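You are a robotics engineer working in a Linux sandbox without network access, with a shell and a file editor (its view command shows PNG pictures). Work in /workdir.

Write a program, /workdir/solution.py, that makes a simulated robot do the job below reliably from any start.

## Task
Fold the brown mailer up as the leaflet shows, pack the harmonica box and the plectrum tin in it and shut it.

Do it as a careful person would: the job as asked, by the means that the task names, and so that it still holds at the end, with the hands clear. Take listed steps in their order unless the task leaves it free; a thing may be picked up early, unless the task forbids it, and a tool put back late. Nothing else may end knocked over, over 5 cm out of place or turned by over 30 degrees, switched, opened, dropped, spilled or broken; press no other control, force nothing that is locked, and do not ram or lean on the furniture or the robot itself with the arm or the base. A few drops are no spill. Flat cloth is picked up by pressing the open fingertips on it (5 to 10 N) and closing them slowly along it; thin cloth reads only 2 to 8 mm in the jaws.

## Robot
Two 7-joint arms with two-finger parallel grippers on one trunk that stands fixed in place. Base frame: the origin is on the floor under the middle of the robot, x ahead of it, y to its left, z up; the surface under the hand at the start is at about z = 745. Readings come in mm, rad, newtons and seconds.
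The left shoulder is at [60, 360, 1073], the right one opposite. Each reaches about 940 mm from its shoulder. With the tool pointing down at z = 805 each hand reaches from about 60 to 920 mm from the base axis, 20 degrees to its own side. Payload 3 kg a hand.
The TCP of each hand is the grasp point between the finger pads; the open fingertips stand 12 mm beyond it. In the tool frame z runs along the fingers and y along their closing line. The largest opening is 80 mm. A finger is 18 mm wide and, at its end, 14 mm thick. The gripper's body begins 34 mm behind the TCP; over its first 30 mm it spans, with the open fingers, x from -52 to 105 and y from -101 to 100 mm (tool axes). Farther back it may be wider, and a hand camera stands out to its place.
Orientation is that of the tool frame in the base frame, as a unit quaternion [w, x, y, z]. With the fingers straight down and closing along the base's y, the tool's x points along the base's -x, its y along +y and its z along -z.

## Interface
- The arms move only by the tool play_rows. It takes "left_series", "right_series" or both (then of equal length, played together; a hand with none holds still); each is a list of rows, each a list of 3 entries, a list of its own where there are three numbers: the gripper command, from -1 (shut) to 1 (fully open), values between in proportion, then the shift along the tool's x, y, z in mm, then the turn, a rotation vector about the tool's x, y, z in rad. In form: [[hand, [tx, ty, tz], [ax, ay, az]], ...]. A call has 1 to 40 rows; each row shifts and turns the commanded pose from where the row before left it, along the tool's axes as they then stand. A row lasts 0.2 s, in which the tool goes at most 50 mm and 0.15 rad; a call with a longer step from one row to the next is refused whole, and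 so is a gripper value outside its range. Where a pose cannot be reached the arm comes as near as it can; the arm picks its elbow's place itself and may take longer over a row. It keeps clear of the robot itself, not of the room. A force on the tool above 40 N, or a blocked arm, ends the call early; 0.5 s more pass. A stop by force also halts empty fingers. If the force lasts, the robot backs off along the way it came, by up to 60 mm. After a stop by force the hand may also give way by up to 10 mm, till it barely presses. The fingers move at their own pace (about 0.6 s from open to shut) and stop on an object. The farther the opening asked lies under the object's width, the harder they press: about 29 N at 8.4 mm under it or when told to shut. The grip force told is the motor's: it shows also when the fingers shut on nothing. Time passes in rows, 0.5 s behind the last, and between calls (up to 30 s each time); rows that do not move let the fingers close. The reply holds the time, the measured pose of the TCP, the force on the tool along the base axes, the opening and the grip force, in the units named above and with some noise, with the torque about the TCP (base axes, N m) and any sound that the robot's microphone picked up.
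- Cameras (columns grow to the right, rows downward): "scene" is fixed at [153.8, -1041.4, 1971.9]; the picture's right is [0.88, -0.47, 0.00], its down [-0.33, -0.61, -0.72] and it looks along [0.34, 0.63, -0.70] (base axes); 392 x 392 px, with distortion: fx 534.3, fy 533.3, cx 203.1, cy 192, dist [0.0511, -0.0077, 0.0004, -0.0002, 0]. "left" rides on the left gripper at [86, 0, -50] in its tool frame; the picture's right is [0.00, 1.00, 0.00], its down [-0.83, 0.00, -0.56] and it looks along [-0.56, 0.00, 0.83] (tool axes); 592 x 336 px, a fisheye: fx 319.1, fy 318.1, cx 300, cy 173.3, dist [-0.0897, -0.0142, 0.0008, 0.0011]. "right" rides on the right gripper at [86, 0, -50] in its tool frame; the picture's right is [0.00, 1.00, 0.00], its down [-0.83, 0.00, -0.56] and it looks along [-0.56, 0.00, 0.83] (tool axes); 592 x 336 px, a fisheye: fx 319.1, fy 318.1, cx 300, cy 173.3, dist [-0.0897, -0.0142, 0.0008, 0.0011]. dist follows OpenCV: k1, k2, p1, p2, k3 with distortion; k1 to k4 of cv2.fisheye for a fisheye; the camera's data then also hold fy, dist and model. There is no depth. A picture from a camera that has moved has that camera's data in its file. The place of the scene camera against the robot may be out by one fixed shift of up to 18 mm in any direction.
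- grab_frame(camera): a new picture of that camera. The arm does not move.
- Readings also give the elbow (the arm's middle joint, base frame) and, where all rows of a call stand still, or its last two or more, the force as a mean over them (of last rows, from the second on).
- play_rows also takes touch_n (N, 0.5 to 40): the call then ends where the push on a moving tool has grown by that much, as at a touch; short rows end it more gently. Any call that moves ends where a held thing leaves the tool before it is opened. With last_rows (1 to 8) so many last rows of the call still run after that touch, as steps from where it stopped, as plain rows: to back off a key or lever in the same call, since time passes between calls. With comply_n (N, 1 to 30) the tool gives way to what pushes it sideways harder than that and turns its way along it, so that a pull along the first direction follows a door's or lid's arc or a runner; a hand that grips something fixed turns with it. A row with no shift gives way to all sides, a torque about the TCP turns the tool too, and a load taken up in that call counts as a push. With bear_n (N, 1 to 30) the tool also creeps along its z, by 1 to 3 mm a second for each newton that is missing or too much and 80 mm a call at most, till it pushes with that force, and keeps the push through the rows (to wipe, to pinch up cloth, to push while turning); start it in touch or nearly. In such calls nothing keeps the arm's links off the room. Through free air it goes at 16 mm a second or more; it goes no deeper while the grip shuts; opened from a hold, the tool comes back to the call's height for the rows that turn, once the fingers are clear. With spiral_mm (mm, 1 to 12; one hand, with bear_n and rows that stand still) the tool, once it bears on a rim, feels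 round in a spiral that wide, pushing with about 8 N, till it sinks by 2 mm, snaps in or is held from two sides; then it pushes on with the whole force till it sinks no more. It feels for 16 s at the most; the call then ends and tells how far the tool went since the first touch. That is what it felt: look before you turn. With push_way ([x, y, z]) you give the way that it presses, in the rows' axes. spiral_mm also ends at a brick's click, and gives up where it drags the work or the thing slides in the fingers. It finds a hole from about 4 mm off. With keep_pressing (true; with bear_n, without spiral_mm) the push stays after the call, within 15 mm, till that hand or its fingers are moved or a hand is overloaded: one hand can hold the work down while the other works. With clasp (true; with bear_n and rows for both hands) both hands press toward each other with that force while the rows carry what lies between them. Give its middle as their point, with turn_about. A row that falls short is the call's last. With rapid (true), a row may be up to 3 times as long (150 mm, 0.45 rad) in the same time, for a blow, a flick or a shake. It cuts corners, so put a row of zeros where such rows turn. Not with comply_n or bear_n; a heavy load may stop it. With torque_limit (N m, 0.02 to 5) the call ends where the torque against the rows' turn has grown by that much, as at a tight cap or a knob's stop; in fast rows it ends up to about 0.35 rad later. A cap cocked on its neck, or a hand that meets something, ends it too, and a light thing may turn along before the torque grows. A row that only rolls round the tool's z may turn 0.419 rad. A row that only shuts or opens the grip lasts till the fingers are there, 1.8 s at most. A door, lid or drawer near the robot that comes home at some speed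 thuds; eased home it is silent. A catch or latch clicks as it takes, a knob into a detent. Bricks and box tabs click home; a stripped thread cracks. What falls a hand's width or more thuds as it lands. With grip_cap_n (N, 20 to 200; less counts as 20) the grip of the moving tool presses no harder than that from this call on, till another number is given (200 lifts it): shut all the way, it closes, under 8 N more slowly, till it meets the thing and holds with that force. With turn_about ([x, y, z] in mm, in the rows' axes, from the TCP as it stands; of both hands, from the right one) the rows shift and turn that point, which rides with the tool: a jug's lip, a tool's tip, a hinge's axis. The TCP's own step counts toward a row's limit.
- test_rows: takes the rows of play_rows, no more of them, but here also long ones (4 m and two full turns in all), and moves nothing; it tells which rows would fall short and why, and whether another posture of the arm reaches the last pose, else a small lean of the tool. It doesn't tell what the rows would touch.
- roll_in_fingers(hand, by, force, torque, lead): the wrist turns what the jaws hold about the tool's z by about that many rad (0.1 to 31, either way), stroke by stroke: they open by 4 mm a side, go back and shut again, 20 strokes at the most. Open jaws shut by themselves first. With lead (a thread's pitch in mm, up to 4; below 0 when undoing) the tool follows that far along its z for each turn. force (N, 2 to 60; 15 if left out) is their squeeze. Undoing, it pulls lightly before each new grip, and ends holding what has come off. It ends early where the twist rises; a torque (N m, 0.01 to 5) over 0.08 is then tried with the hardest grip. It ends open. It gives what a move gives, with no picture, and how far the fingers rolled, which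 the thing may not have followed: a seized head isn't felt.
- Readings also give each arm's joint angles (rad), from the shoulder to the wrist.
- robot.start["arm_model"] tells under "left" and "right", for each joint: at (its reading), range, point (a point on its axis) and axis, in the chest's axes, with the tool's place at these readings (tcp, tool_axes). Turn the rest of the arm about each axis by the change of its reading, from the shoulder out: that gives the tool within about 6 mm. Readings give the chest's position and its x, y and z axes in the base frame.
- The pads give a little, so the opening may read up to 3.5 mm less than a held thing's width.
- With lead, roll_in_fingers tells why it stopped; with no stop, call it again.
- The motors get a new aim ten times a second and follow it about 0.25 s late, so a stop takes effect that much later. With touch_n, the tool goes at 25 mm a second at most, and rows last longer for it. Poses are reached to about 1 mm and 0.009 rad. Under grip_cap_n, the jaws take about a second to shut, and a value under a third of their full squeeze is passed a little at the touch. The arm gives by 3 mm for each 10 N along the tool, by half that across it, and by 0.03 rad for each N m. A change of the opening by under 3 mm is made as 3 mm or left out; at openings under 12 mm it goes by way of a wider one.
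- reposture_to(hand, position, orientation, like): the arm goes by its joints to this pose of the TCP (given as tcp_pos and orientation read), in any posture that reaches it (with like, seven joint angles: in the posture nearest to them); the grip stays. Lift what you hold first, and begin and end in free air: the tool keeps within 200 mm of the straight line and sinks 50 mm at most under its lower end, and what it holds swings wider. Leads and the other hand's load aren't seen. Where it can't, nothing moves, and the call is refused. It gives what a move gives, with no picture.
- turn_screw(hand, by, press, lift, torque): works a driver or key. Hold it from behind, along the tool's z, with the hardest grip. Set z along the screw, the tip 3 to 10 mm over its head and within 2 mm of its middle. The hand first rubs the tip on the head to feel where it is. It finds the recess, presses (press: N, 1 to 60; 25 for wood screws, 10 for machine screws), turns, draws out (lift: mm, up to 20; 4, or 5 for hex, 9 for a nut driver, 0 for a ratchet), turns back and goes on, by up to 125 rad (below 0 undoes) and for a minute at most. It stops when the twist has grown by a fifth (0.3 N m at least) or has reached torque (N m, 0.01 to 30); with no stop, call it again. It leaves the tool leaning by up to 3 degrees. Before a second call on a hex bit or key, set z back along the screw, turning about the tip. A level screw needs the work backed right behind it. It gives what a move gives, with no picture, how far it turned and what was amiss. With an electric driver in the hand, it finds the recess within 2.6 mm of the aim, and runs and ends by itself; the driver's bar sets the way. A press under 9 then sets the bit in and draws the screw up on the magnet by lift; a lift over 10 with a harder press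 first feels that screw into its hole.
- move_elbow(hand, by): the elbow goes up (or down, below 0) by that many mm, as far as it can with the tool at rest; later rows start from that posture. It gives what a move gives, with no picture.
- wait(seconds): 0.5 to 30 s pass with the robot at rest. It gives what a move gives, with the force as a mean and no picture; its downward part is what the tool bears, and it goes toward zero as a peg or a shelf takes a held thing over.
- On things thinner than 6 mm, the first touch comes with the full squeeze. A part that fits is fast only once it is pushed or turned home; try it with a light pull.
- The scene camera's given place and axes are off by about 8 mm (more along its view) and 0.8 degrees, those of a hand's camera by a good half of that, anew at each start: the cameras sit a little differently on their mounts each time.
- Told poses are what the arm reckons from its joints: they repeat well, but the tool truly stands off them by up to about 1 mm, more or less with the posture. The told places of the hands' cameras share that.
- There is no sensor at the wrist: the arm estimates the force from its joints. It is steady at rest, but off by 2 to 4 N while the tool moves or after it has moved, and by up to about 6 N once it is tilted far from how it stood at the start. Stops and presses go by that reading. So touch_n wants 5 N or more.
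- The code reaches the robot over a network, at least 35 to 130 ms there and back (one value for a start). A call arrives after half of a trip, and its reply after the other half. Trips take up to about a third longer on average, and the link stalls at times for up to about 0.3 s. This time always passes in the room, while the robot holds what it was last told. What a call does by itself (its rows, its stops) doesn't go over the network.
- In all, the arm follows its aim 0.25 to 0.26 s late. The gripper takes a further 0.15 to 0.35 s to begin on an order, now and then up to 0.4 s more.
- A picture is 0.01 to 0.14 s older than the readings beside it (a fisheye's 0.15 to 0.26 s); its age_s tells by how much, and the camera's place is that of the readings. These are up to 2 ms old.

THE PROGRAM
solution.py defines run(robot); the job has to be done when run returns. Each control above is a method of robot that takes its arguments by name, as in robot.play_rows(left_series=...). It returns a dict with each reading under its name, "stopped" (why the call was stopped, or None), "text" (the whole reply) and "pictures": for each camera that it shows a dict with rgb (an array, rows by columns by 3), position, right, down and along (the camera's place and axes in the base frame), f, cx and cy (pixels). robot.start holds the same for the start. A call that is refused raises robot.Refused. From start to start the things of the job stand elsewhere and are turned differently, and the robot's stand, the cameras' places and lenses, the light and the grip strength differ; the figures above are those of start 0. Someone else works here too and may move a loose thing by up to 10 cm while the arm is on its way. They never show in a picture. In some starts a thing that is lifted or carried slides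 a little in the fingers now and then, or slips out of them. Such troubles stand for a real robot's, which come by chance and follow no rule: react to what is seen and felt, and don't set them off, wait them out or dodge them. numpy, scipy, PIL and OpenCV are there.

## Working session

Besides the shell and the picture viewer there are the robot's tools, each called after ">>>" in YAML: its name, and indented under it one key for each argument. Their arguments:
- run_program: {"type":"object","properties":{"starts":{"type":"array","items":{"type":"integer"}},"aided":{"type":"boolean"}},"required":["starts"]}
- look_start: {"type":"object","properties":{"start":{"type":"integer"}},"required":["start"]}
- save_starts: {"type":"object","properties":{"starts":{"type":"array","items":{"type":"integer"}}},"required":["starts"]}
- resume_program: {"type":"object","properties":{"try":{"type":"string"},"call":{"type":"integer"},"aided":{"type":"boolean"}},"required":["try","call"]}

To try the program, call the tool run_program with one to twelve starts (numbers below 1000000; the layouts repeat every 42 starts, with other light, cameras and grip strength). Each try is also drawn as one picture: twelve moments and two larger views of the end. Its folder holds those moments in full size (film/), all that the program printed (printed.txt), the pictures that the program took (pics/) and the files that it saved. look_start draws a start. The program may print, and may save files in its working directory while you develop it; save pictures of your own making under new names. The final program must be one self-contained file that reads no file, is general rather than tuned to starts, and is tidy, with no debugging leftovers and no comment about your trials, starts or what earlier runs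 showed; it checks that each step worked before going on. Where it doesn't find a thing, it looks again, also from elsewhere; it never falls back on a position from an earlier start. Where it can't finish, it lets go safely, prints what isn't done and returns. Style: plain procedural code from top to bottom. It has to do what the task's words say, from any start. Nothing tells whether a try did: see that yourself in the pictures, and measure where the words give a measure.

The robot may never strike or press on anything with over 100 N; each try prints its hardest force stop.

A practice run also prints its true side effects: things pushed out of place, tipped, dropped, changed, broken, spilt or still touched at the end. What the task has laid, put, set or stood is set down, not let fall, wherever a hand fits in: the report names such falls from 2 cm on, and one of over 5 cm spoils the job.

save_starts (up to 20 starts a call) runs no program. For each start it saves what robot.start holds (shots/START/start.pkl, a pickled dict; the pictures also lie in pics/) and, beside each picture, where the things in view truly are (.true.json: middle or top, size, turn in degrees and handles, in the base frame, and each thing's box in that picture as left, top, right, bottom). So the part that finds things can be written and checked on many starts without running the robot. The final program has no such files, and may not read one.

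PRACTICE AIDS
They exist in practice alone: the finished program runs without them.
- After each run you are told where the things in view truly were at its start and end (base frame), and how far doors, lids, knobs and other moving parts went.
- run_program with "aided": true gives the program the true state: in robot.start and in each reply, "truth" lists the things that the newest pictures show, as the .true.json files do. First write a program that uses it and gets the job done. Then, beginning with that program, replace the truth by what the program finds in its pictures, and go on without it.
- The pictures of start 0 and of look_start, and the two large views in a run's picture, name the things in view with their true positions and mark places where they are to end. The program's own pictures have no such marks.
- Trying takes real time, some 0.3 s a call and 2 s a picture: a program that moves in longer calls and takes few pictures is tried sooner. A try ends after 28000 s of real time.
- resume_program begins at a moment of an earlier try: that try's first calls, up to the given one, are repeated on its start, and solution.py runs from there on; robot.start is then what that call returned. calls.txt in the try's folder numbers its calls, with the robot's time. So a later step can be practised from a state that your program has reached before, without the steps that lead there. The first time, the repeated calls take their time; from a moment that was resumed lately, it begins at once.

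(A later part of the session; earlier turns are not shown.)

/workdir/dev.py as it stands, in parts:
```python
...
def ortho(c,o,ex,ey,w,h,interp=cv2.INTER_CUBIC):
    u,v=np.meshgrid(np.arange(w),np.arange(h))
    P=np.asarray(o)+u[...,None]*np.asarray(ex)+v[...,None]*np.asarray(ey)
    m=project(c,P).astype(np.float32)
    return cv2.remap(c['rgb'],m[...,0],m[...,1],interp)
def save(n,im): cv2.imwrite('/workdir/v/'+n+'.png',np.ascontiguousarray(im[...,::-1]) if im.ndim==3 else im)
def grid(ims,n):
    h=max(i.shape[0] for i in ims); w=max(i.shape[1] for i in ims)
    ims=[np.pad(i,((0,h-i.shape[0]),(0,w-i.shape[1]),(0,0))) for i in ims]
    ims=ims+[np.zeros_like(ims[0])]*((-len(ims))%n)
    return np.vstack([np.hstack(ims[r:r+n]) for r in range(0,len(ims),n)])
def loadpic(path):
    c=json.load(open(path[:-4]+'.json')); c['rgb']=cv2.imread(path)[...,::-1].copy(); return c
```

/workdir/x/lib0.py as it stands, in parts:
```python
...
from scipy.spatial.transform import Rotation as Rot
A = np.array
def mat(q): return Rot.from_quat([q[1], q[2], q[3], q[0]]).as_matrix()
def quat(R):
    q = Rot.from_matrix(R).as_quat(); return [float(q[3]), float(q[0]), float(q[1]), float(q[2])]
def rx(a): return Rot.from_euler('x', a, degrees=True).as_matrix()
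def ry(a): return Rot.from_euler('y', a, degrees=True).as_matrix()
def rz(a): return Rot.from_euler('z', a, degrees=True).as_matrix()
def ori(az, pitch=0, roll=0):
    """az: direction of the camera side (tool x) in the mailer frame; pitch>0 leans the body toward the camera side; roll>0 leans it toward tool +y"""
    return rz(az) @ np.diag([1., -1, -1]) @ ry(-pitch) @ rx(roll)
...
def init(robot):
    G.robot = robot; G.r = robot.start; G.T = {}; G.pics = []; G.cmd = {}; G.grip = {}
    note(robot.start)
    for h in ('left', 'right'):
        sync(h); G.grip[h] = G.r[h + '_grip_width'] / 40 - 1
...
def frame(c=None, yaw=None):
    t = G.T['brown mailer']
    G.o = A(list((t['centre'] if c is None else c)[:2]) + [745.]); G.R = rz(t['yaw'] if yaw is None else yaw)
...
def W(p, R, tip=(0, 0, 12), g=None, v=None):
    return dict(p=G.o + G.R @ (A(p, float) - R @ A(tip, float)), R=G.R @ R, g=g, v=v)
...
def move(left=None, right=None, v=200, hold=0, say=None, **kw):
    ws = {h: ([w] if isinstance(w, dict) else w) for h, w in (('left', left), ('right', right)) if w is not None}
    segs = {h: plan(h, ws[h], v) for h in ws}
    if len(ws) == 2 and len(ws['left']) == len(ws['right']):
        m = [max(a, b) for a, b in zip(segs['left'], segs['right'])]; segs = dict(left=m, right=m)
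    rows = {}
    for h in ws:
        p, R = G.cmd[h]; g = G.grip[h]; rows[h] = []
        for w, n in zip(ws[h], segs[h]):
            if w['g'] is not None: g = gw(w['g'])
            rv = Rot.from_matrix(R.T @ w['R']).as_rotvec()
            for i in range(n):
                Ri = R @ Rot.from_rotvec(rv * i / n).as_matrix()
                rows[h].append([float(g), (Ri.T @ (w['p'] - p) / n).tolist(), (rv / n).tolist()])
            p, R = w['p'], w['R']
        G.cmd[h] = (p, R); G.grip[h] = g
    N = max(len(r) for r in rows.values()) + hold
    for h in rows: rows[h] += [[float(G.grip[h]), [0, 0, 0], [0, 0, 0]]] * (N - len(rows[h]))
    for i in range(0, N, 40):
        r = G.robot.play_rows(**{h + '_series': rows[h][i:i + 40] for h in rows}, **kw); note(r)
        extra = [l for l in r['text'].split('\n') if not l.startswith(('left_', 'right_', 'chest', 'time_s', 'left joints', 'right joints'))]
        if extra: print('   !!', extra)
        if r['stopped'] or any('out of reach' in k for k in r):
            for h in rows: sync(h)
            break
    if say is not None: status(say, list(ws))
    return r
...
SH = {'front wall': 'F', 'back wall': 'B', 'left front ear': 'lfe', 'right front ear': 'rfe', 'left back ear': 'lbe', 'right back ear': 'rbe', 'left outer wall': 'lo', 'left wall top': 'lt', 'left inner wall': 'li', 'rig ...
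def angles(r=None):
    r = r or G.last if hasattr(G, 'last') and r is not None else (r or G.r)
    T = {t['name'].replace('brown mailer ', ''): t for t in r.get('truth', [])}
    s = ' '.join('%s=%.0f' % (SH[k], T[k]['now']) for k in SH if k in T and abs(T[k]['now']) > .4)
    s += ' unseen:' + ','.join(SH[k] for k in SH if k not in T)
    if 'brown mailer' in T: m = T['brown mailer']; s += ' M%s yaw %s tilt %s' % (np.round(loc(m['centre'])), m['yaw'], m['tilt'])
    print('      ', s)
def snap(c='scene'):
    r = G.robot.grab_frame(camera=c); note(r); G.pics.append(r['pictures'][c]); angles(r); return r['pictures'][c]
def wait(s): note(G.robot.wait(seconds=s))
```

>>> run_program:
  starts: [30]
  aided: true

```text
start 30: the program ran to its end; ended at 45 s after 34 calls; force stops 0; side effects: band mailer is still touched; picture: runs/007_start30/film.png
truly, at the start (base frame, mm): brown mailer middle [469.0, 6.0, 746.0], turned -92.0 degrees; harmonica box middle [598.0, 214.0, 756.0], turned -112.0 degrees; brown mailer inside top [473.0, 6.0, 748.0], turned -92.0 degrees; plectrum tin middle [643.0, -279.0, 754.0], turned -165.0 degrees; reel table middle [465.0, -420.0, 752.0], turned -90.0 degrees; brown mailer right inner wall middle [462.0, -183.0, 746.0], turned to 0.0 degrees (shut 90.0, open 0.0); empty reel middle [590.0, -452.0, 750.0], turned -90.0 degrees; brown mailer right wall top middle [463.0, -149.0, 746.0], turned to -0.0 degrees (shut 90.0, open 0.0); brown mailer left inner wall middle [475.0, 195.0, 746.0], turned to 0.0 degrees (shut 90.0, open 0.0); brown mailer right back ear middle [552.0, -107.0, 746.0], turned to 0.0 degrees (shut 90.0, open 0.0); reel nut middle [390.0, -405.0, 752.0], turned -90.0 degrees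; brown mailer left wall top middle [474.0, 161.0, 746.0], turned to 0.0 degrees (shut 90.0, open 0.0); brown mailer right outer wall middle [465.0, -114.0, 746.0], turned to -0.0 degrees (shut 90.0, open 0.0); brown mailer right lid wing middle [640.0, -100.0, 746.0], turned to 0.0 degrees (shut 90.0, open 0.0); guide roller middle [475.0, -500.0, 754.0], turned -90.0 degrees; brown mailer left back ear middle [559.0, 113.0, 746.0], turned to 0.0 degrees (shut 90.0, open 0.0)
truly, at the end (base frame, mm): brown mailer middle [469.0, 9.0, 746.0], turned -92.0 degrees; brown mailer inside top [473.0, 9.0, 748.0], turned -92.0 degrees; plectrum tin middle [643.0, -279.0, 754.0], turned -165.0 degrees; brown mailer right inner wall middle [462.0, -180.0, 747.0], turned to -0.0 degrees (shut 90.0, open 0.0); brown mailer left outer wall middle [474.0, 129.0, 747.0], turned to 0.0 degrees (shut 90.0, open 0.0); brown mailer right wall top middle [463.0, -146.0, 747.0], turned to -0.0 degrees (shut 90.0, open 0.0); brown mailer back wall middle [557.0, 5.0, 746.0], turned to -0.0 degrees (shut 90.0, open 0.0); brown mailer front wall middle [381.0, 12.0, 747.0], turned to 0.0 degrees (shut 90.0, open 0.0); brown mailer left back ear middle [560.0, 115.0, 747.0], turned to 0.0 degrees (shut 90.0, open 0.0); brown mailer left wall top middle [475.0, 163.0, 747.0], turned to -0.0 degrees (shut 90.0, open 0.0); brown mailer left front ear middle [387.0, 122.0, 747.0], turned to 0.0 degrees (shut 90.0, open 0.0); brown mailer right outer wall middle [464.0, -111.0, 747.0], turned to 0.2 degrees (shut 90.0, open 0.0); brown mailer right back ear middle [551.0, -104.0, 747.0], turned to 0.0 degrees (shut 90.0, open 0.0); brown mailer right front ear middle [378.0, -98.0, 747.0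], turned to 0.0 degrees (shut 90.0, open 0.0); brown mailer lid middle [643.0, 2.0, 747.0], turned to 0.0 degrees (shut 90.0, open 0.0); brown mailer left lid wing middle [647.0, 102.0, 747.0], turned to 0.0 degrees (shut 90.0, open 0.0)
truly, parts that move: brown mailer right inner wall turns from 90 (shut) to 0 (open) degrees: 0 at the start, 0 to 0 on the way, -0 at the end; brown mailer right wall top turns from 90 (shut) to 0 (open) degrees: -0 at the start, -0 to -0 on the way, -0 at the end; brown mailer left inner wall turns from 90 (shut) to 0 (open) degrees: 0 at the start, 0 to 0 on the way, -0 at the end; brown mailer right back ear turns from 90 (shut) to 0 (open) degrees: 0 at the start, 0 to 0 on the way, 0 at the end; brown mailer left wall top turns from 90 (shut) to 0 (open) degrees: 0 at the start, 0 to 0 on the way, -0 at the end; brown mailer right outer wall turns from 90 (shut) to 0 (open) degrees: -0 at the start, -0 to 0.2 on the way, 0.2 at the end; brown mailer right lid wing turns from 90 (shut) to 0 (open) degrees: 0 at the start, 0 to 0 on the way, 0 at the end; brown mailer left back ear turns from 90 (shut) to 0 (open) degrees: 0 at the start, 0 to 0 on the way, 0 at the end
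 err[-0.1  0.1  0. ] F[-2.   1.6  0.5] w0.0
 16.8 R | r tip[2.316e+02 2.000e-01 2.700e+00] err[-0.5  0.2 -0.3] F[-1.5  0.4 -1.4] w0.0
 18.2 R z 2 | r tip[231.9   0.4   1.7] err[-0.2  0.4 -0.3] F[-0.2  0.9 -0.7] w0.0
 19.6 R z 1 | r tip[2.318e+02 1.000e-01 9.000e-01] err[-0.3  0.1 -0.1] F[-0.6  0.5 -0.5] w0.0
 21.1 R z 0 | r tip[ 2.318e+02  1.000e-01 -1.000e-01] err[-0.3  0.1 -0.1] F[-0.   0.1 -0.3] w0.0
 22.5 R z -1 | r tip[ 2.318e+02  1.000e-01 -1.000e-01] err[-0.3  0.1  0.9] F[ 0.4 -0.2  2.3] w0.0
 23.9 R z -2 | r tip[ 2.318e+02  2.000e-01 -1.000e-01] err[-0.3  0.2  1.9] F[ 0.6 -1.   5. ] w0.0
 25.3 R z -1 | r tip[ 2.318e+02  2.000e-01 -1.000e-01] err[-0.3  0.2  0.9] F[0.4 0.  2.8] w0.0
 26.7 R z 0 | r tip[ 2.317e+02  1.000e-01 -1.000e-01] err[-0.4  0.1 -0.1] F[-0.   0.4 -0.3] w0.0
 28.1 R z 0.5 | r tip[ 2.317e+02  1.000e-01 -1.000e-01] err[-0.4  0.1 -0.6] F[-0.2  0.1 -0.4] w0.0
 29.6 R x 230 | r tip[ 2.302e+02  3.000e-01 -2.000e-01] err[ 0.1  0.2 -0.7] F[-1.4  0.8 -1.1] w0.0
 31.0 R x 229 | r tip[ 2.286e+02  3.000e-01 -1.000e-01] err[-0.5  0.3 -0.6] F[-0.3 -0.3 -0.5] w0.0
 32.4 R x 228 | r tip[227.7   0.9   0. ] err[-0.3  0.8 -0.5] F[-0.9 -0.4 -0.7] w0.0
 33.8 R x 227 | r tip[227.4   0.3   0. ] err[ 0.3  0.2 -0.5] F[-1.  -0.6 -0.5] w0.0
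 35.2 R x 226 | r tip[225.5   0.5   0. ] err[-0.6  0.5 -0.5] F[0.2 0.3 0. ] w0.0
 36.7 R x 225 | r tip[225.5   0.5   0. ] err[ 0.4  0.5 -0.5] F[0.3 0.4 0. ] w0.0
        unseen:L,lw,rw,T M[-2. -0.  1.] yaw -92.0 tilt 0
 38.0 R up | r tip[225.1   0.9   2.5] err[ 0.1  0.9 -0.5] F[ 0.2  0.9 -1.4] w0.0
        unseen:L,lw,rw,T M[-3. -0.  1.] yaw -92.0 tilt 0
 39.2 R up | r tip[225.6   0.6   5.8] err[ 0.7  0.6 -0.2] F[-0.9 -0.1 -1.7] w0.0
        unseen:L,lw,rw,T M[-3. -0.  1.] yaw -92.0 tilt 0
 40.6 R up | r tip[224.4   0.7   9.4] err[-0.2  0.6 -0.6] F[-0.6 -0.9 -1.4] w0.0
        unseen:L,lw,rw,T M[-3. -0.  1.] yaw -92.0 tilt 0
 42.1 R up | r tip[224.3   0.9  15. ] err[0.2 0.8 0. ] F[-1.8  0.7 -0.8] w0.0
        unseen:L,lw,rw,T M[-3. -0.  1.] yaw -92.0 tilt 0
 43.5 R up | r tip[ 2.234e+02 -1.000e-01  1.960e+01] err[-0.1 -0.1 -0.4] F[-0.8  0.6 -1.7] w0.0
        unseen:L,lw,rw,T M[-3. -0.  1.] yaw -92.0 tilt 0
 45.1 R up | r tip[2.217e+02 1.000e-01 2.930e+01] err[ 0.1  0.  -0.7] F[-0.8  0.3 -1.6] w0.0
        unseen:L,lw,rw,T M[-3. -0.  1.] yaw -92.0 tilt 0
        unseen:L,lw,rw,T M[-3. -0.  1.] yaw -92.0 tilt 0
        unseen:L,lw,rw,T M[-3. -0.  1.] yaw -92.0 tilt 0
        unseen:li,rw,T M[-3. -0.  1.] yaw -92.0 tilt 0
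```

```bash
cd /workdir; cat $(ls -d runs/*|tail -1)/printed.txt
```

```text
        unseen:L,lw,rw,T M[0. 0. 1.] yaw -92.0 tilt 0
  4.7 above | l tip[-49.6   0.6  12. ] err[0.5 0.6 0. ] F[0.1 1.2 1.8] w0.0 | r tip[232.7   0.3  10.8] err[0.6 0.2 0.8] F[-1.1  0.1 -1. ] w0.0
   !! ["stopped in row 6 (left hand): the force on the tool changed by as much as was asked; the commanded pose now lies on the row's line, as far along as the tool got"]
  6.5 touch L | l tip[-49.6   0.7   6. ] err[0. 0. 0.] F[-0.6  1.   2.9] w0.0
  8.2 waited | l tip[-49.6   0.7   6. ] err[0. 0. 0.] F[-0.2  1.4  2.1] w0.0 | r tip[2.326e+02 2.000e-01 1.050e+01] err[0.5 0.1 0.5] F[-1.1 -0.3 -0.8] w0.0
  9.8 press L | l tip[-49.4   0.8   5.8] err[0.1 0.  3.8] F[-2.  -1.8 10.6] w0.0
 11.4 waited | l tip[-49.4   0.9   5.8] err[0.1 0.1 3.8] F[-1.9 -1.7 10.7] w0.0 | r tip[232.7  -0.   10.6] err[ 0.6 -0.1  0.6] F[-1.2  0.2 -0.3] w0.0
   !! ["stopped in row 8 (right hand): the force on the tool changed by as much as was asked; the commanded pose now lies on the row's line, as far along as the tool got"]
 13.6 touch R | r tip[ 2.326e+02 -1.000e-01 -2.000e-01] err[0. 0. 0.] F[-1.7  1.4  0.9] w0.0
 15.2 waited | l tip[-49.5   0.9   6. ] err[0.  0.1 4. ] F[-1.3  1.6  1.7] w0.0 | r tip[ 2.325e+02 -1.000e-01 -2.000e-01] err[-0.1  0.1  0. ] F[-2.   1.6  0.5] w0.0
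 16.8 R | r tip[2.316e+02 2.000e-01 2.700e+00] err[-0.5  0.2 -0.3] F[-1.5  0.4 -1.4] w0.0
 18.2 R z 2 | r tip[231.9   0.4   1.7] err[-0.2  0.4 -0.3] F[-0.2  0.9 -0.7] w0.0
 19.6 R z 1 | r tip[2.318e+02 1.000e-01 9.000e-01] err[-0.3  0.1 -0.1] F[-0.6  0.5 -0.5] w0.0
 21.1 R z 0 | r tip[ 2.318e+02  1.000e-01 -1.000e-01] err[-0.3  0.1 -0.1] F[-0.   0.1 -0.3] w0.0
 22.5 R z -1 | r tip[ 2.318e+02  1.000e-01 -1.000e-01] err[-0.3  0.1  0.9] F[ 0.4 -0.2  2.3] w0.0
 23.9 R z -2 | r tip[ 2.318e+02  2.000e-01 -1.000e-01] err[-0.3  0.2  1.9] F[ 0.6 -1.   5. ] w0.0
 25.3 R z -1 | r tip[ 2.318e+02  2.000e-01 -1.000e-01] err[-0.3  0.2  0.9] F[0.4 0.  2.8] w0.0
 26.7 R z 0 | r tip[ 2.317e+02  1.000e-01 -1.000e-01] err[-0.4  0.1 -0.1] F[-0.   0.4 -0.3] w0.0
 28.1 R z 0.5 | r tip[ 2.317e+02  1.000e-01 -1.000e-01] err[-0.4  0.1 -0.6] F[-0.2  0.1 -0.4] w0.0
 29.6 R x 230 | r tip[ 2.302e+02  3.000e-01 -2.000e-01] err[ 0.1  0.2 -0.7] F[-1.4  0.8 -1.1] w0.0
 31.0 R x 229 | r tip[ 2.286e+02  3.000e-01 -1.000e-01] err[-0.5  0.3 -0.6] F[-0.3 -0.3 -0.5] w0.0
 32.4 R x 228 | r tip[227.7   0.9   0. ] err[-0.3  0.8 -0.5] F[-0.9 -0.4 -0.7] w0.0
 33.8 R x 227 | r tip[227.4   0.3   0. ] err[ 0.3  0.2 -0.5] F[-1.  -0.6 -0.5] w0.0
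 35.2 R x 226 | r tip[225.5   0.5   0. ] err[-0.6  0.5 -0.5] F[0.2 0.3 0. ] w0.0
 36.7 R x 225 | r tip[225.5   0.5   0. ] err[ 0.4  0.5 -0.5] F[0.3 0.4 0. ] w0.0
        unseen:L,lw,rw,T M[-2. -0.  1.] yaw -92.0 tilt 0
 38.0 R up | r tip[225.1   0.9   2.5] err[ 0.1  0.9 -0.5] F[ 0.2  0.9 -1.4] w0.0
        unseen:L,lw,rw,T M[-3. -0.  1.] yaw -92.0 tilt 0
 39.2 R up | r tip[225.6   0.6   5.8] err[ 0.7  0.6 -0.2] F[-0.9 -0.1 -1.7] w0.0
        unseen:L,lw,rw,T M[-3. -0.  1.] yaw -92.0 tilt 0
 40.6 R up | r tip[224.4   0.7   9.4] err[-0.2  0.6 -0.6] F[-0.6 -0.9 -1.4] w0.0
        unseen:L,lw,rw,T M[-3. -0.  1.] yaw -92.0 tilt 0
 42.1 R up | r tip[224.3   0.9  15. ] err[0.2 0.8 0. ] F[-1.8  0.7 -0.8] w0.0
        unseen:L,lw,rw,T M[-3. -0.  1.] yaw -92.0 tilt 0
 43.5 R up | r tip[ 2.234e+02 -1.000e-01  1.960e+01] err[-0.1 -0.1 -0.4] F[-0.8  0.6 -1.7] w0.0
        unseen:L,lw,rw,T M[-3. -0.  1.] yaw -92.0 tilt 0
 45.1 R up | r tip[2.217e+02 1.000e-01 2.930e+01] err[ 0.1  0.  -0.7] F[-0.8  0.3 -1.6] w0.0
        unseen:L,lw,rw,T M[-3. -0.  1.] yaw -92.0 tilt 0
        unseen:L,lw,rw,T M[-3. -0.  1.] yaw -92.0 tilt 0
        unseen:L,lw,rw,T M[-3. -0.  1.] yaw -92.0 tilt 0
        unseen:li,rw,T M[-3. -0.  1.] yaw -92.0 tilt 0
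```

```bash
cd /workdir
python3 - <<'EOF'
s=open('x/lib0.py').read()
s=s.replace("A = np.array\n","A = np.array\nnp.set_printoptions(suppress=True, precision=1)\ndef print(*a):\n    with open('log.txt', 'a') as f: f.write(' '.join(str(x) for x in a) + '\\n')\n")
s=s.replace("if extra: print('   !!', extra)","if extra: print('   !!', [e[:110] for e in extra])")
s=s.replace("s += ' unseen:' + ','.join(SH[k] for k in SH if k not in T)","s += ' ?' + ','.join(SH[k] for k in SH if k not in T)")
open('x/lib0.py','w').write(s)
EOF
cat > lg <<'EOF'
#!/bin/bash
d=$(ls -d /workdir/runs/*|tail -${1:-1}|head -1); echo $d; cat $d/log.txt; tail -8 $d/printed.txt
EOF
chmod +x lg
cat > x/e1.py <<'EOF'
def run(robot):
    init(robot); frame()
    L = ori(180, 15); R = ori(0)
    move(W([-50, 0, 120], L, g=0), W([234, 0, 100], R, g=0))
    move(W([-50, 0, 12], L), W([234, 0, 10], R), hold=2, say='above')
    move(W([-50, 0, -1], L), W([234, 0, .5], R), v=20, hold=2, say='press L')
    snap('right')
    for x in (230, 228, 227, 226, 225):
        move(right=W([x, 0, .5], R), v=10, hold=2, say='R x %s' % x)
    for z in (3, 6, 10, 15, 20, 30):
        x = 88 + np.sqrt(130 ** 2 - z ** 2) + 9 - 2
        move(right=W([x, 0, z], R), v=20, hold=2, say='R up'); angles()
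    snap('right'); snap('scene'); snap('left')
EOF
./mk x/lib0.py x/e1.py
```

```text
(no output)
```

>>> run_program:
  starts: [30]
  aided: true

```text
start 30: the program ran to its end; ended at 22 s after 18 calls; force stops 0; side effects: band mailer is still touched; picture: runs/008_start30/film.png
truly, at the start (base frame, mm): brown mailer middle [469.0, 6.0, 746.0], turned -92.0 degrees; harmonica box middle [598.0, 214.0, 756.0], turned -112.0 degrees; brown mailer inside top [473.0, 6.0, 748.0], turned -92.0 degrees; plectrum tin middle [643.0, -279.0, 754.0], turned -165.0 degrees; reel table middle [465.0, -420.0, 752.0], turned -90.0 degrees; brown mailer right inner wall middle [462.0, -183.0, 746.0], turned to 0.0 degrees (shut 90.0, open 0.0); empty reel middle [590.0, -452.0, 750.0], turned -90.0 degrees; brown mailer right wall top middle [463.0, -149.0, 746.0], turned to -0.0 degrees (shut 90.0, open 0.0); brown mailer left inner wall middle [475.0, 195.0, 746.0], turned to 0.0 degrees (shut 90.0, open 0.0); brown mailer right back ear middle [552.0, -107.0, 746.0], turned to 0.0 degrees (shut 90.0, open 0.0); reel nut middle [390.0, -405.0, 752.0], turned -90.0 degrees; brown mailer left wall top middle [474.0, 161.0, 746.0], turned to 0.0 degrees (shut 90.0, open 0.0); brown mailer right outer wall middle [465.0, -114.0, 746.0], turned to -0.0 degrees (shut 90.0, open 0.0); brown mailer right lid wing middle [640.0, -100.0, 746.0], turned to 0.0 degrees (shut 90.0, open 0.0); guide roller middle [475.0, -500.0, 754.0], turned -90.0 degrees; brown mailer left back ear middle [559.0, 113.0, 746.0], turned to 0.0 degrees (shut 90.0, open 0.0)
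truly, at the end (base frame, mm): brown mailer middle [469.0, 7.0, 746.0], turned -92.0 degrees; brown mailer inside top [473.0, 6.0, 748.0], turned -92.0 degrees; plectrum tin middle [643.0, -279.0, 754.0], turned -165.0 degrees; brown mailer right inner wall middle [462.0, -182.0, 748.0], turned to 0.9 degrees (shut 90.0, open 0.0); brown mailer left outer wall middle [473.0, 126.0, 747.0], turned to 0.0 degrees (shut 90.0, open 0.0); brown mailer right wall top middle [463.0, -148.0, 747.0], turned to 1.1 degrees (shut 90.0, open 0.0); brown mailer back wall middle [557.0, 3.0, 746.0], turned to -0.0 degrees (shut 90.0, open 0.0); brown mailer left wall top middle [474.0, 161.0, 747.0], turned to -0.0 degrees (shut 90.0, open 0.0); brown mailer front wall middle [381.0, 10.0, 747.0], turned to 0.0 degrees (shut 90.0, open 0.0); brown mailer left back ear middle [559.0, 113.0, 747.0], turned to 0.0 degrees (shut 90.0, open 0.0); brown mailer left front ear middle [386.0, 120.0, 747.0], turned to 0.0 degrees (shut 90.0, open 0.0); brown mailer right outer wall middle [465.0, -113.0, 747.0], turned to 0.5 degrees (shut 90.0, open 0.0); brown mailer left inner wall middle [476.0, 196.0, 747.0], turned to -0.0 degrees (shut 90.0, open 0.0); brown mailer right back ear middle [552.0, -106.0, 747.0], turned to 0.0 degrees (shut 90.0, open 0.0); brown mailer right front ear middle [378.0, -100.0, 747.0], turned to 0.0 degrees (shut 90.0, open 0.0); brown mailer left lid wing middle [647.0, 101.0, 747.0], turned to 0.0 degrees (shut 90.0, open 0.0)
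truly, parts that move: brown mailer right inner wall turns from 90 (shut) to 0 (open) degrees: 0 at the start, 0 to 0.9 on the way, 0.9 at the end; brown mailer right wall top turns from 90 (shut) to 0 (open) degrees: -0 at the start, -0 to 1.1 on the way, 1.1 at the end; brown mailer left inner wall turns from 90 (shut) to 0 (open) degrees: 0 at the start, 0 to 0 on the way, -0 at the end; brown mailer right back ear turns from 90 (shut) to 0 (open) degrees: 0 at the start, 0 to 0 on the way, 0 at the end; brown mailer left wall top turns from 90 (shut) to 0 (open) degrees: 0 at the start, 0 to 0 on the way, -0 at the end; brown mailer right outer wall turns from 90 (shut) to 0 (open) degrees: -0 at the start, -0 to 1.7 on the way, 0.5 at the end; brown mailer right lid wing turns from 90 (shut) to 0 (open) degrees: 0 at the start, 0 to 0 on the way, 0 at the end; brown mailer left back ear turns from 90 (shut) to 0 (open) degrees: 0 at the start, 0 to 0 on the way, 0 at the end
```

```bash
cd /workdir; ./lg
```

```text
/workdir/runs/008_start30
  4.6 above | l tip[-49.9   0.5  12.2] err[0.1 0.4 0.2] F[-0.8  2.1  1.2] w0.0 | r tip[234.6   0.3  10.6] err[0.5 0.3 0.6] F[-1.3  0.4 -0.9] w0.0
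  6.4 press L | l tip[-49.8   0.7   5.6] err[0.3 0.7 6.6] F[-1.5 -3.8 16.6] w0.0 | r tip[234.1  -0.4   1.1] err[ 0.1 -0.4  0.6] F[-0.6  1.  -0.1] w0.0
        ?L,lw,rw,T M[0. 0. 1.] yaw -92.0 tilt 0
  8.0 R x 230 | r tip[230.2   0.4   1.1] err[0.1 0.3 0.6] F[-0.6 -0.  -0.8] w0.0
  9.2 R x 228 | r tip[228.3  -0.2   1.3] err[ 0.2 -0.2  0.8] F[ 0.5  1.3 -0.1] w0.0
 10.4 R x 227 | r tip[227.6  -0.    0.3] err[ 0.5 -0.1 -0.2] F[-0.3  1.  -0.2] w0.0
 11.6 R x 226 | r tip[227.4  -0.    0.4] err[ 1.3 -0.1 -0.1] F[ 2.9  1.2 -0.1] w0.0
 12.8 R x 225 | r tip[227.4  -0.    0.4] err[ 2.3 -0.1 -0.1] F[ 5.2 -0.3  0.3] w0.0
 14.1 R up | r tip[227.1   0.    3.4] err[2.1 0.  0.4] F[ 6.2  2.2 -1.5] w0.0
       ro=1 ?L,lw,rw,T M[-1. -0.  1.] yaw -92.0 tilt 0
 15.3 R up | r tip[227.    0.2   5.5] err[ 2.1  0.2 -0.5] F[ 3.5  0.7 -2.2] w0.0
       ro=2 rt=1 ?L,lw,rw,T M[-1. -0.  1.] yaw -92.0 tilt 0
 16.7 R up | r tip[224.9   0.1  10.4] err[0.2 0.  0.4] F[-1.9 -0.4 -1.6] w0.0
       ro=0 rt=1 ri=1 ?L,lw,rw,T M[-1. -0.  1.] yaw -92.0 tilt 0
 18.1 R up | r tip[224.9  -0.   15.1] err[ 0.7 -0.1  0.1] F[-0.6  1.2 -1.2] w0.0
       ro=0 rt=1 ri=1 ?L,lw,rw,T M[-1. -0.  1.] yaw -92.0 tilt 0
 19.5 R up | r tip[223.8   0.   19.9] err[ 0.3  0.  -0.1] F[-1.   0.6 -1.1] w0.0
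       ro=0 rt=1 ri=1 ?L,lw,rw,T M[-1. -0.  1.] yaw -92.0 tilt 0
 21.1 R up | r tip[221.2  -0.1  30. ] err[-0.4 -0.1  0. ] F[-0.8  0.9 -1.5] w0.0
       ro=0 rt=1 ri=1 ?L,lw,rw,T M[-1. -0.  1.] yaw -92.0 tilt 0
       ro=0 rt=1 ri=1 ?L,lw,rw,T M[-1. -0.  1.] yaw -92.0 tilt 0
       ro=0 rt=1 ri=1 ?L,lw,rw,T M[-1. -0.  1.] yaw -92.0 tilt 0
       ro=0 rt=1 ri=1 ?L,rw,T M[-1. -0.  1.] yaw -92.0 tilt 0
```

```bash
cd /workdir; cat > x/e1.py <<'EOF'
def run(robot):
    init(robot); frame()
    L = ori(180, 15, 15)
    t = (0, -40, 12)
    def R(r): return ori(-90, 0, -r)
    move(W([-70, 40, 120], L, g=0), W([226, 0, 100], R(5), t, g=80))
    move(W([-70, 40, 16], L), W([226, 0, 10], R(5), t))
    move(W([-70, 40, 2], L), W([226, 0, 1.2], R(5), t), v=20, hold=1, say='press L')
    snap('right')
    move(right=W([215, 0, 1.2], R(5), t), v=20, hold=2, say='R in')
    def arc(a, r, roll, v=None): return W([88 + r * np.cos(np.radians(a)), 0, 1.2 + r * np.sin(np.radians(a))], R(roll), t, v=v)
    move(right=[arc(3, 126.5, 8), arc(6, 126, 15), arc(10, 125, 25)], v=60, say='up'); angles()
    move(right=[arc(15, 122, 30), arc(20, 120, 30), arc(30, 118, 30)], v=100, say='up'); angles()
    snap('scene')
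    move(right=[arc(45, 115, 30), arc(60, 115, 20)], v=100, say='up'); angles()
    move(right=[arc(75, 115, 10), arc(90, 115, 0)], v=100, say='up'); angles()
    move(right=[arc(60, 125, 10), arc(50, 180, 10)], v=100, say='off'); angles()
    wait(3); angles()
    # front wall
    t = (0, 40, 12)
    def F(r): return ori(0, 0, r)
    def arc(a, r, roll, v=None): return W([62, -56.5 - r * np.cos(np.radians(a)), 1.2 + r * np.sin(np.radians(a))], F(roll), t, v=v)
    snap('scene')
EOF
./mk x/lib0.py x/e1.py
```

```text
(no output)
```

>>> run_program:
  starts: [30]
  aided: true

```text
start 30: the program ran to its end; ended at 19 s after 13 calls; force stops 0; side effects: band mailer is still touched; picture: runs/009_start30/film.png
truly, at the start (base frame, mm): brown mailer middle [469.0, 6.0, 746.0], turned -92.0 degrees; harmonica box middle [598.0, 214.0, 756.0], turned -112.0 degrees; brown mailer inside top [473.0, 6.0, 748.0], turned -92.0 degrees; plectrum tin middle [643.0, -279.0, 754.0], turned -165.0 degrees; reel table middle [465.0, -420.0, 752.0], turned -90.0 degrees; brown mailer right inner wall middle [462.0, -183.0, 746.0], turned to 0.0 degrees (shut 90.0, open 0.0); empty reel middle [590.0, -452.0, 750.0], turned -90.0 degrees; brown mailer right wall top middle [463.0, -149.0, 746.0], turned to -0.0 degrees (shut 90.0, open 0.0); brown mailer left inner wall middle [475.0, 195.0, 746.0], turned to 0.0 degrees (shut 90.0, open 0.0); brown mailer right back ear middle [552.0, -107.0, 746.0], turned to 0.0 degrees (shut 90.0, open 0.0); reel nut middle [390.0, -405.0, 752.0], turned -90.0 degrees; brown mailer left wall top middle [474.0, 161.0, 746.0], turned to 0.0 degrees (shut 90.0, open 0.0); brown mailer right outer wall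 middle [465.0, -114.0, 746.0], turned to -0.0 degrees (shut 90.0, open 0.0); brown mailer right lid wing middle [640.0, -100.0, 746.0], turned to 0.0 degrees (shut 90.0, open 0.0); guide roller middle [475.0, -500.0, 754.0], turned -90.0 degrees; brown mailer left back ear middle [559.0, 113.0, 746.0], turned to 0.0 degrees (shut 90.0, open 0.0)
truly, at the end (base frame, mm): brown mailer middle [469.0, 8.0, 747.0], turned -93.0 degrees; harmonica box middle [598.0, 214.0, 756.0], turned -112.0 degrees; brown mailer inside top [473.0, 7.0, 748.0], turned -93.0 degrees; plectrum tin middle [643.0, -279.0, 754.0], turned -165.0 degrees; brown mailer left back ear middle [561.0, 114.0, 747.0], turned to 0.0 degrees (shut 90.0, open 0.0); brown mailer left outer wall middle [475.0, 128.0, 747.0], turned to 0.0 degrees (shut 90.0, open 0.0); brown mailer back wall middle [557.0, 4.0, 746.0], turned to 0.0 degrees (shut 90.0, open 0.0); brown mailer left wall top middle [476.0, 162.0, 747.0], turned to -0.0 degrees (shut 90.0, open 0.0); brown mailer left inner wall middle [478.0, 197.0, 747.0], turned to -0.0 degrees (shut 90.0, open 0.0); brown mailer left lid wing middle [648.0, 100.0, 747.0], turned to 0.0 degrees (shut 90.0, open 0.0); brown mailer left front ear middle [388.0, 121.0, 747.0], turned to 0.0 degrees (shut 90.0, open 0.0); brown mailer lid middle [644.0, 0.0, 747.0], turned to 0.0 degrees (shut 90.0, open 0.0); brown mailer front wall middle [382.0, 12.0, 747.0], turned to 0.0 degrees (shut 90.0, open 0.0); brown mailer right inner wall middle [461.0, -181.0, 748.0], turned to 0.5 degrees (shut 90.0, open 0.0); brown mailer right wall top middle [462.0, -147.0, 747.0], turned to 0.7 degrees (shut 90.0, open 0.0); brown mailer right outer wall middle [464.0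, -112.0, 747.0], turned to 0.5 degrees (shut 90.0, open 0.0)
truly, parts that move: brown mailer right inner wall turns from 90 (shut) to 0 (open) degrees: 0 at the start, 0 to 0.5 on the way, 0.5 at the end; brown mailer right wall top turns from 90 (shut) to 0 (open) degrees: -0 at the start, -0 to 0.7 on the way, 0.7 at the end; brown mailer left inner wall turns from 90 (shut) to 0 (open) degrees: 0 at the start, 0 to 0 on the way, -0 at the end; brown mailer right back ear turns from 90 (shut) to 0 (open) degrees: 0 at the start, 0 to 0 on the way, 0 at the end; brown mailer left wall top turns from 90 (shut) to 0 (open) degrees: 0 at the start, 0 to 0 on the way, -0 at the end; brown mailer right outer wall turns from 90 (shut) to 0 (open) degrees: -0 at the start, -0 to 0.6 on the way, 0.5 at the end; brown mailer right lid wing turns from 90 (shut) to 0 (open) degrees: 0 at the start, 0 to 0 on the way, 0 at the end; brown mailer left back ear turns from 90 (shut) to 0 (open) degrees: 0 at the start, 0 to 0 on the way, 0 at the end
```

```bash
cd /workdir; ./lg
```

```text
/workdir/runs/009_start30
  6.0 press L | l tip[-69.9  39.8   6.4] err[ 0.1 -0.2  4.4] F[-1.2 -4.2 13.6] w0.0 | r tip[185.8  -0.3   5.2] err[-0.4 -0.4  0.6] F[-1.3  0.9  0.3] w80.0
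        ?F,L,rw,T M[0. 0. 2.] yaw -92.0 tilt 0
  7.7 R in | r tip[177.4   0.1   4.5] err[ 2.2  0.  -0.1] F[ 5.7 -1.  -1.2] w80.0
  9.5 up | r tip[173.9  -0.   40.2] err[-0.9 -0.1  0.4] F[-2.6  0.6 -1.1] w80.0
       ro=1 rt=1 ri=0 ?F,L,rw,T M[-2. -0.  2.] yaw -93.0 tilt 0
 10.9 up | r tip[155.   -0.1  79.8] err[-0.5 -0.2 -0.4] F[ 0.9 -0.3 -1.3] w80.0
       ro=0 rt=1 ri=0 ?F,L,rw,T M[-2. -0.  2.] yaw -93.0 tilt 0
       ro=0 rt=1 ri=0 ?F,L,rw,T M[-2. -0.  2.] yaw -93.0 tilt 0
 12.5 up | r tip[107.9   0.2 114.8] err[-0.1  0.2  0.3] F[-0.2  0.6 -1.2] w80.0
       ro=0 rt=1 ri=0 ?rfe,rbe,rw,T M[-2. -0.  2.] yaw -93.0 tilt 0
   !! ['right hand out of reach, approached as far as the arm can: row 3 (row 3: the arm would meet the other arm; sho']
 13.7 up | r tip[ 80.5   0.4 119.3] err[0. 0. 0.] F[-0.6  0.7 -1.2] w80.0
       ro=0 rt=1 ?rfe,ri,rw,T M[-2. -0.  2.] yaw -93.0 tilt 0
 15.5 off | r tip[164.6  -0.2 145.5] err[ 0.3 -0.2 -0.6] F[-3.1  0.4  0.3] w80.0
       ro=0 rt=1 ri=0 ?rfe,rbe,rw,T M[-2. -0.  2.] yaw -93.0 tilt 0
       ro=0 rt=1 ri=0 ?rfe,rbe,rw,T M[-2. -0.  2.] yaw -93.0 tilt 0
       ro=0 rt=1 ri=0 ?rfe,rbe,rw,T M[-2. -0.  2.] yaw -93.0 tilt 0
```

```bash
cd /workdir; ls runs/009_start30/pics runs/009_start30/film; python3 -c "
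from dev import *
P=pickle.load(open('runs/006_start0/pics.pkl','rb'))
def up(im,s): return (255*(cv2.resize(im,None,fx=s,fy=s,interpolation=cv2.INTER_CUBIC)/255.)**0.5).astype(np.uint8)
a=up(P[1]['rgb'][::-1,::-1][0:100,100:200],6); b=up(P[1]['rgb'][::-1,::-1][0:100,390:490],6)
c=up(P[14]['rgb'][::-1,::-1][0:100,240:360],5)
d=up(P[19]['rgb'][::-1,::-1][70:140,195:265],8)
e=up(P[18]['rgb'][::-1,::-1][70:140,245:315],8)
import glob
f=loadpic(sorted(glob.glob('runs/009_start30/pics/*right.png'))[-1])['rgb'][::-1,::-1]
save('a',grid([a,b,c,d,e,up(f[0:120,380:500],5)],3))
"
```

```text
runs/009_start30/film:
00_0s.png
01_0s.png
02_6s.png
03_6s.png
04_11s.png
05_11s.png
06_19s.png
07_19s.png
08_19s.png
09_19s.png
10_19s.png
11_19s.png

runs/009_start30/pics:
000_left.json
000_left.png
000_right.json
000_right.png
000_scene.json
000_scene.png
005_right.json
005_right.png
009_scene.json
009_scene.png
015_scene.json
015_scene.png
```

View /workdir/v/a.png

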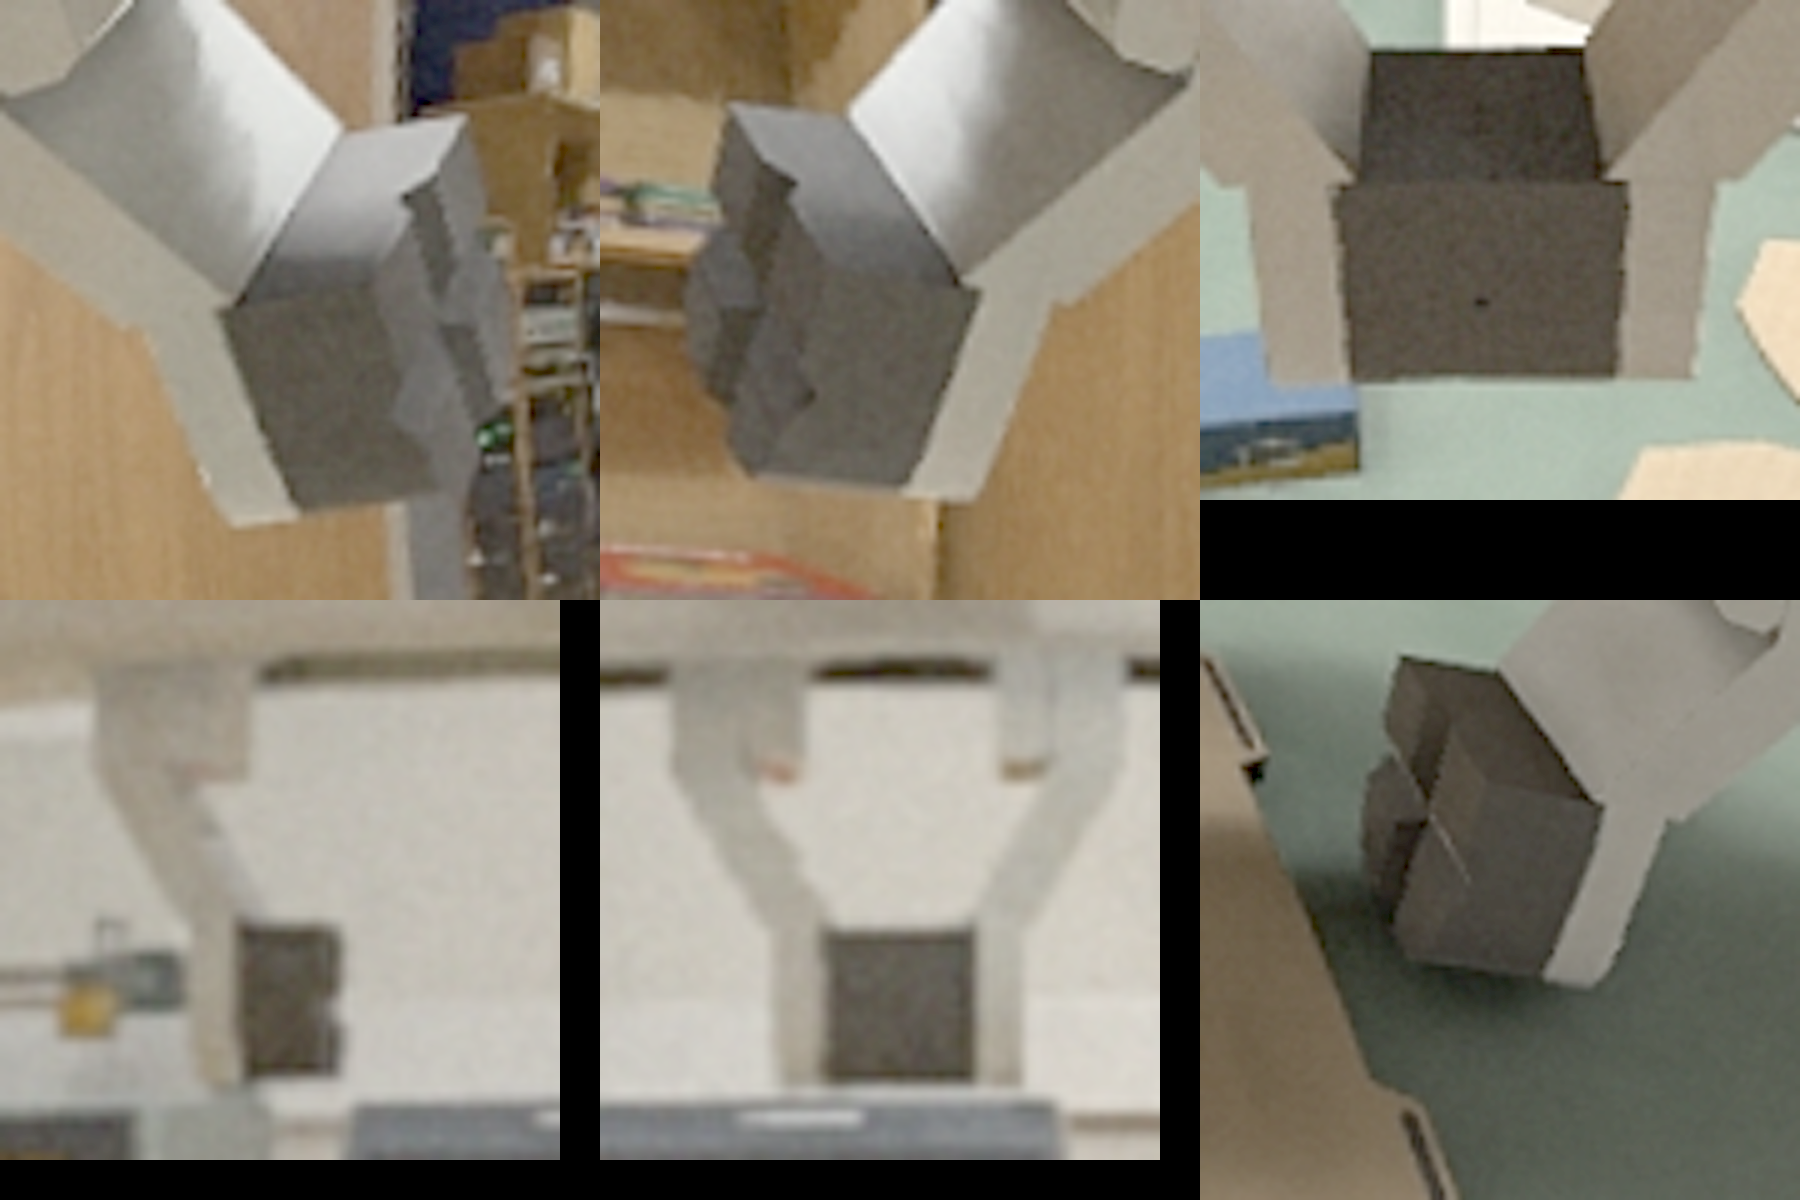

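>>> save_starts:
  starts: [72,114,156,198,240,282]

```text
shots/72: start.pkl, pics/000_scene.true.json, pics/000_right.true.json, pics/000_left.true.json
shots/114: start.pkl, pics/000_scene.true.json, pics/000_right.true.json, pics/000_left.true.json
shots/156: start.pkl, pics/000_scene.true.json, pics/000_right.true.json, pics/000_left.true.json
shots/198: start.pkl, pics/000_scene.true.json, pics/000_right.true.json, pics/000_left.true.json
shots/240: start.pkl, pics/000_scene.true.json, pics/000_right.true.json, pics/000_left.true.json
shots/282: start.pkl, pics/000_scene.true.json, pics/000_right.true.json, pics/000_left.true.json
```

```bash
cd /workdir; python3 -c "
from dev import *
K={}
for s in [30,72,114,156,198,240,282]:
    d=pickle.load(open(f'shots/{s}/start.pkl','rb')); K[s]=round(float(d['pictures']['scene']['position'][0]),1)
    T={t['name']:t for c in ['scene','left','right'] for t in json.load(open(f'shots/{s}/pics/000_{c}.true.json'))['things']}
    print(s,K[s],T['brown mailer']['centre'],T['brown mailer']['yaw'],d['left_tcp_pos'])
L=[]
for s in [30,72,114]:
  d=pickle.load(open(f'shots/{s}/start.pkl','rb'))
  im=ortho(d['pictures']['scene'],[1100,600,745],[0,-2,0],[-2,0,0],600,500).copy()
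  for x in range(100,1101,100): cv2.putText(im,str(x),(0,(1100-x)//2+4),0,.4,(255,255,0)); cv2.line(im,(30,(1100-x)//2),(600,(1100-x)//2),(255,255,0))
  for y in range(-600,601,100): cv2.putText(im,str(y),((600-y)//2,12),0,.4,(255,255,0))
  L.append(im)
save('a',grid(L,3))
"
```

```text
30 153.2 [469.0, 6.0, 746.0] -92.0 [555.9, 288.4, 1023.8]
72 234.1 [469.0, 6.0, 746.0] -92.0 [641.8, 189.7, 1020.0]
114 169.7 [469.0, 6.0, 746.0] -92.0 [606.7, 244.8, 991.3]
156 -116.5 [469.0, 6.0, 746.0] -92.0 [590.7, 215.0, 1076.9]
198 273.0 [469.0, 6.0, 746.0] -92.0 [629.2, 223.7, 989.7]
240 258.9 [469.0, 6.0, 746.0] -92.0 [542.4, 232.8, 989.8]
282 242.8 [469.0, 6.0, 746.0] -92.0 [510.7, 212.2, 989.2]
```

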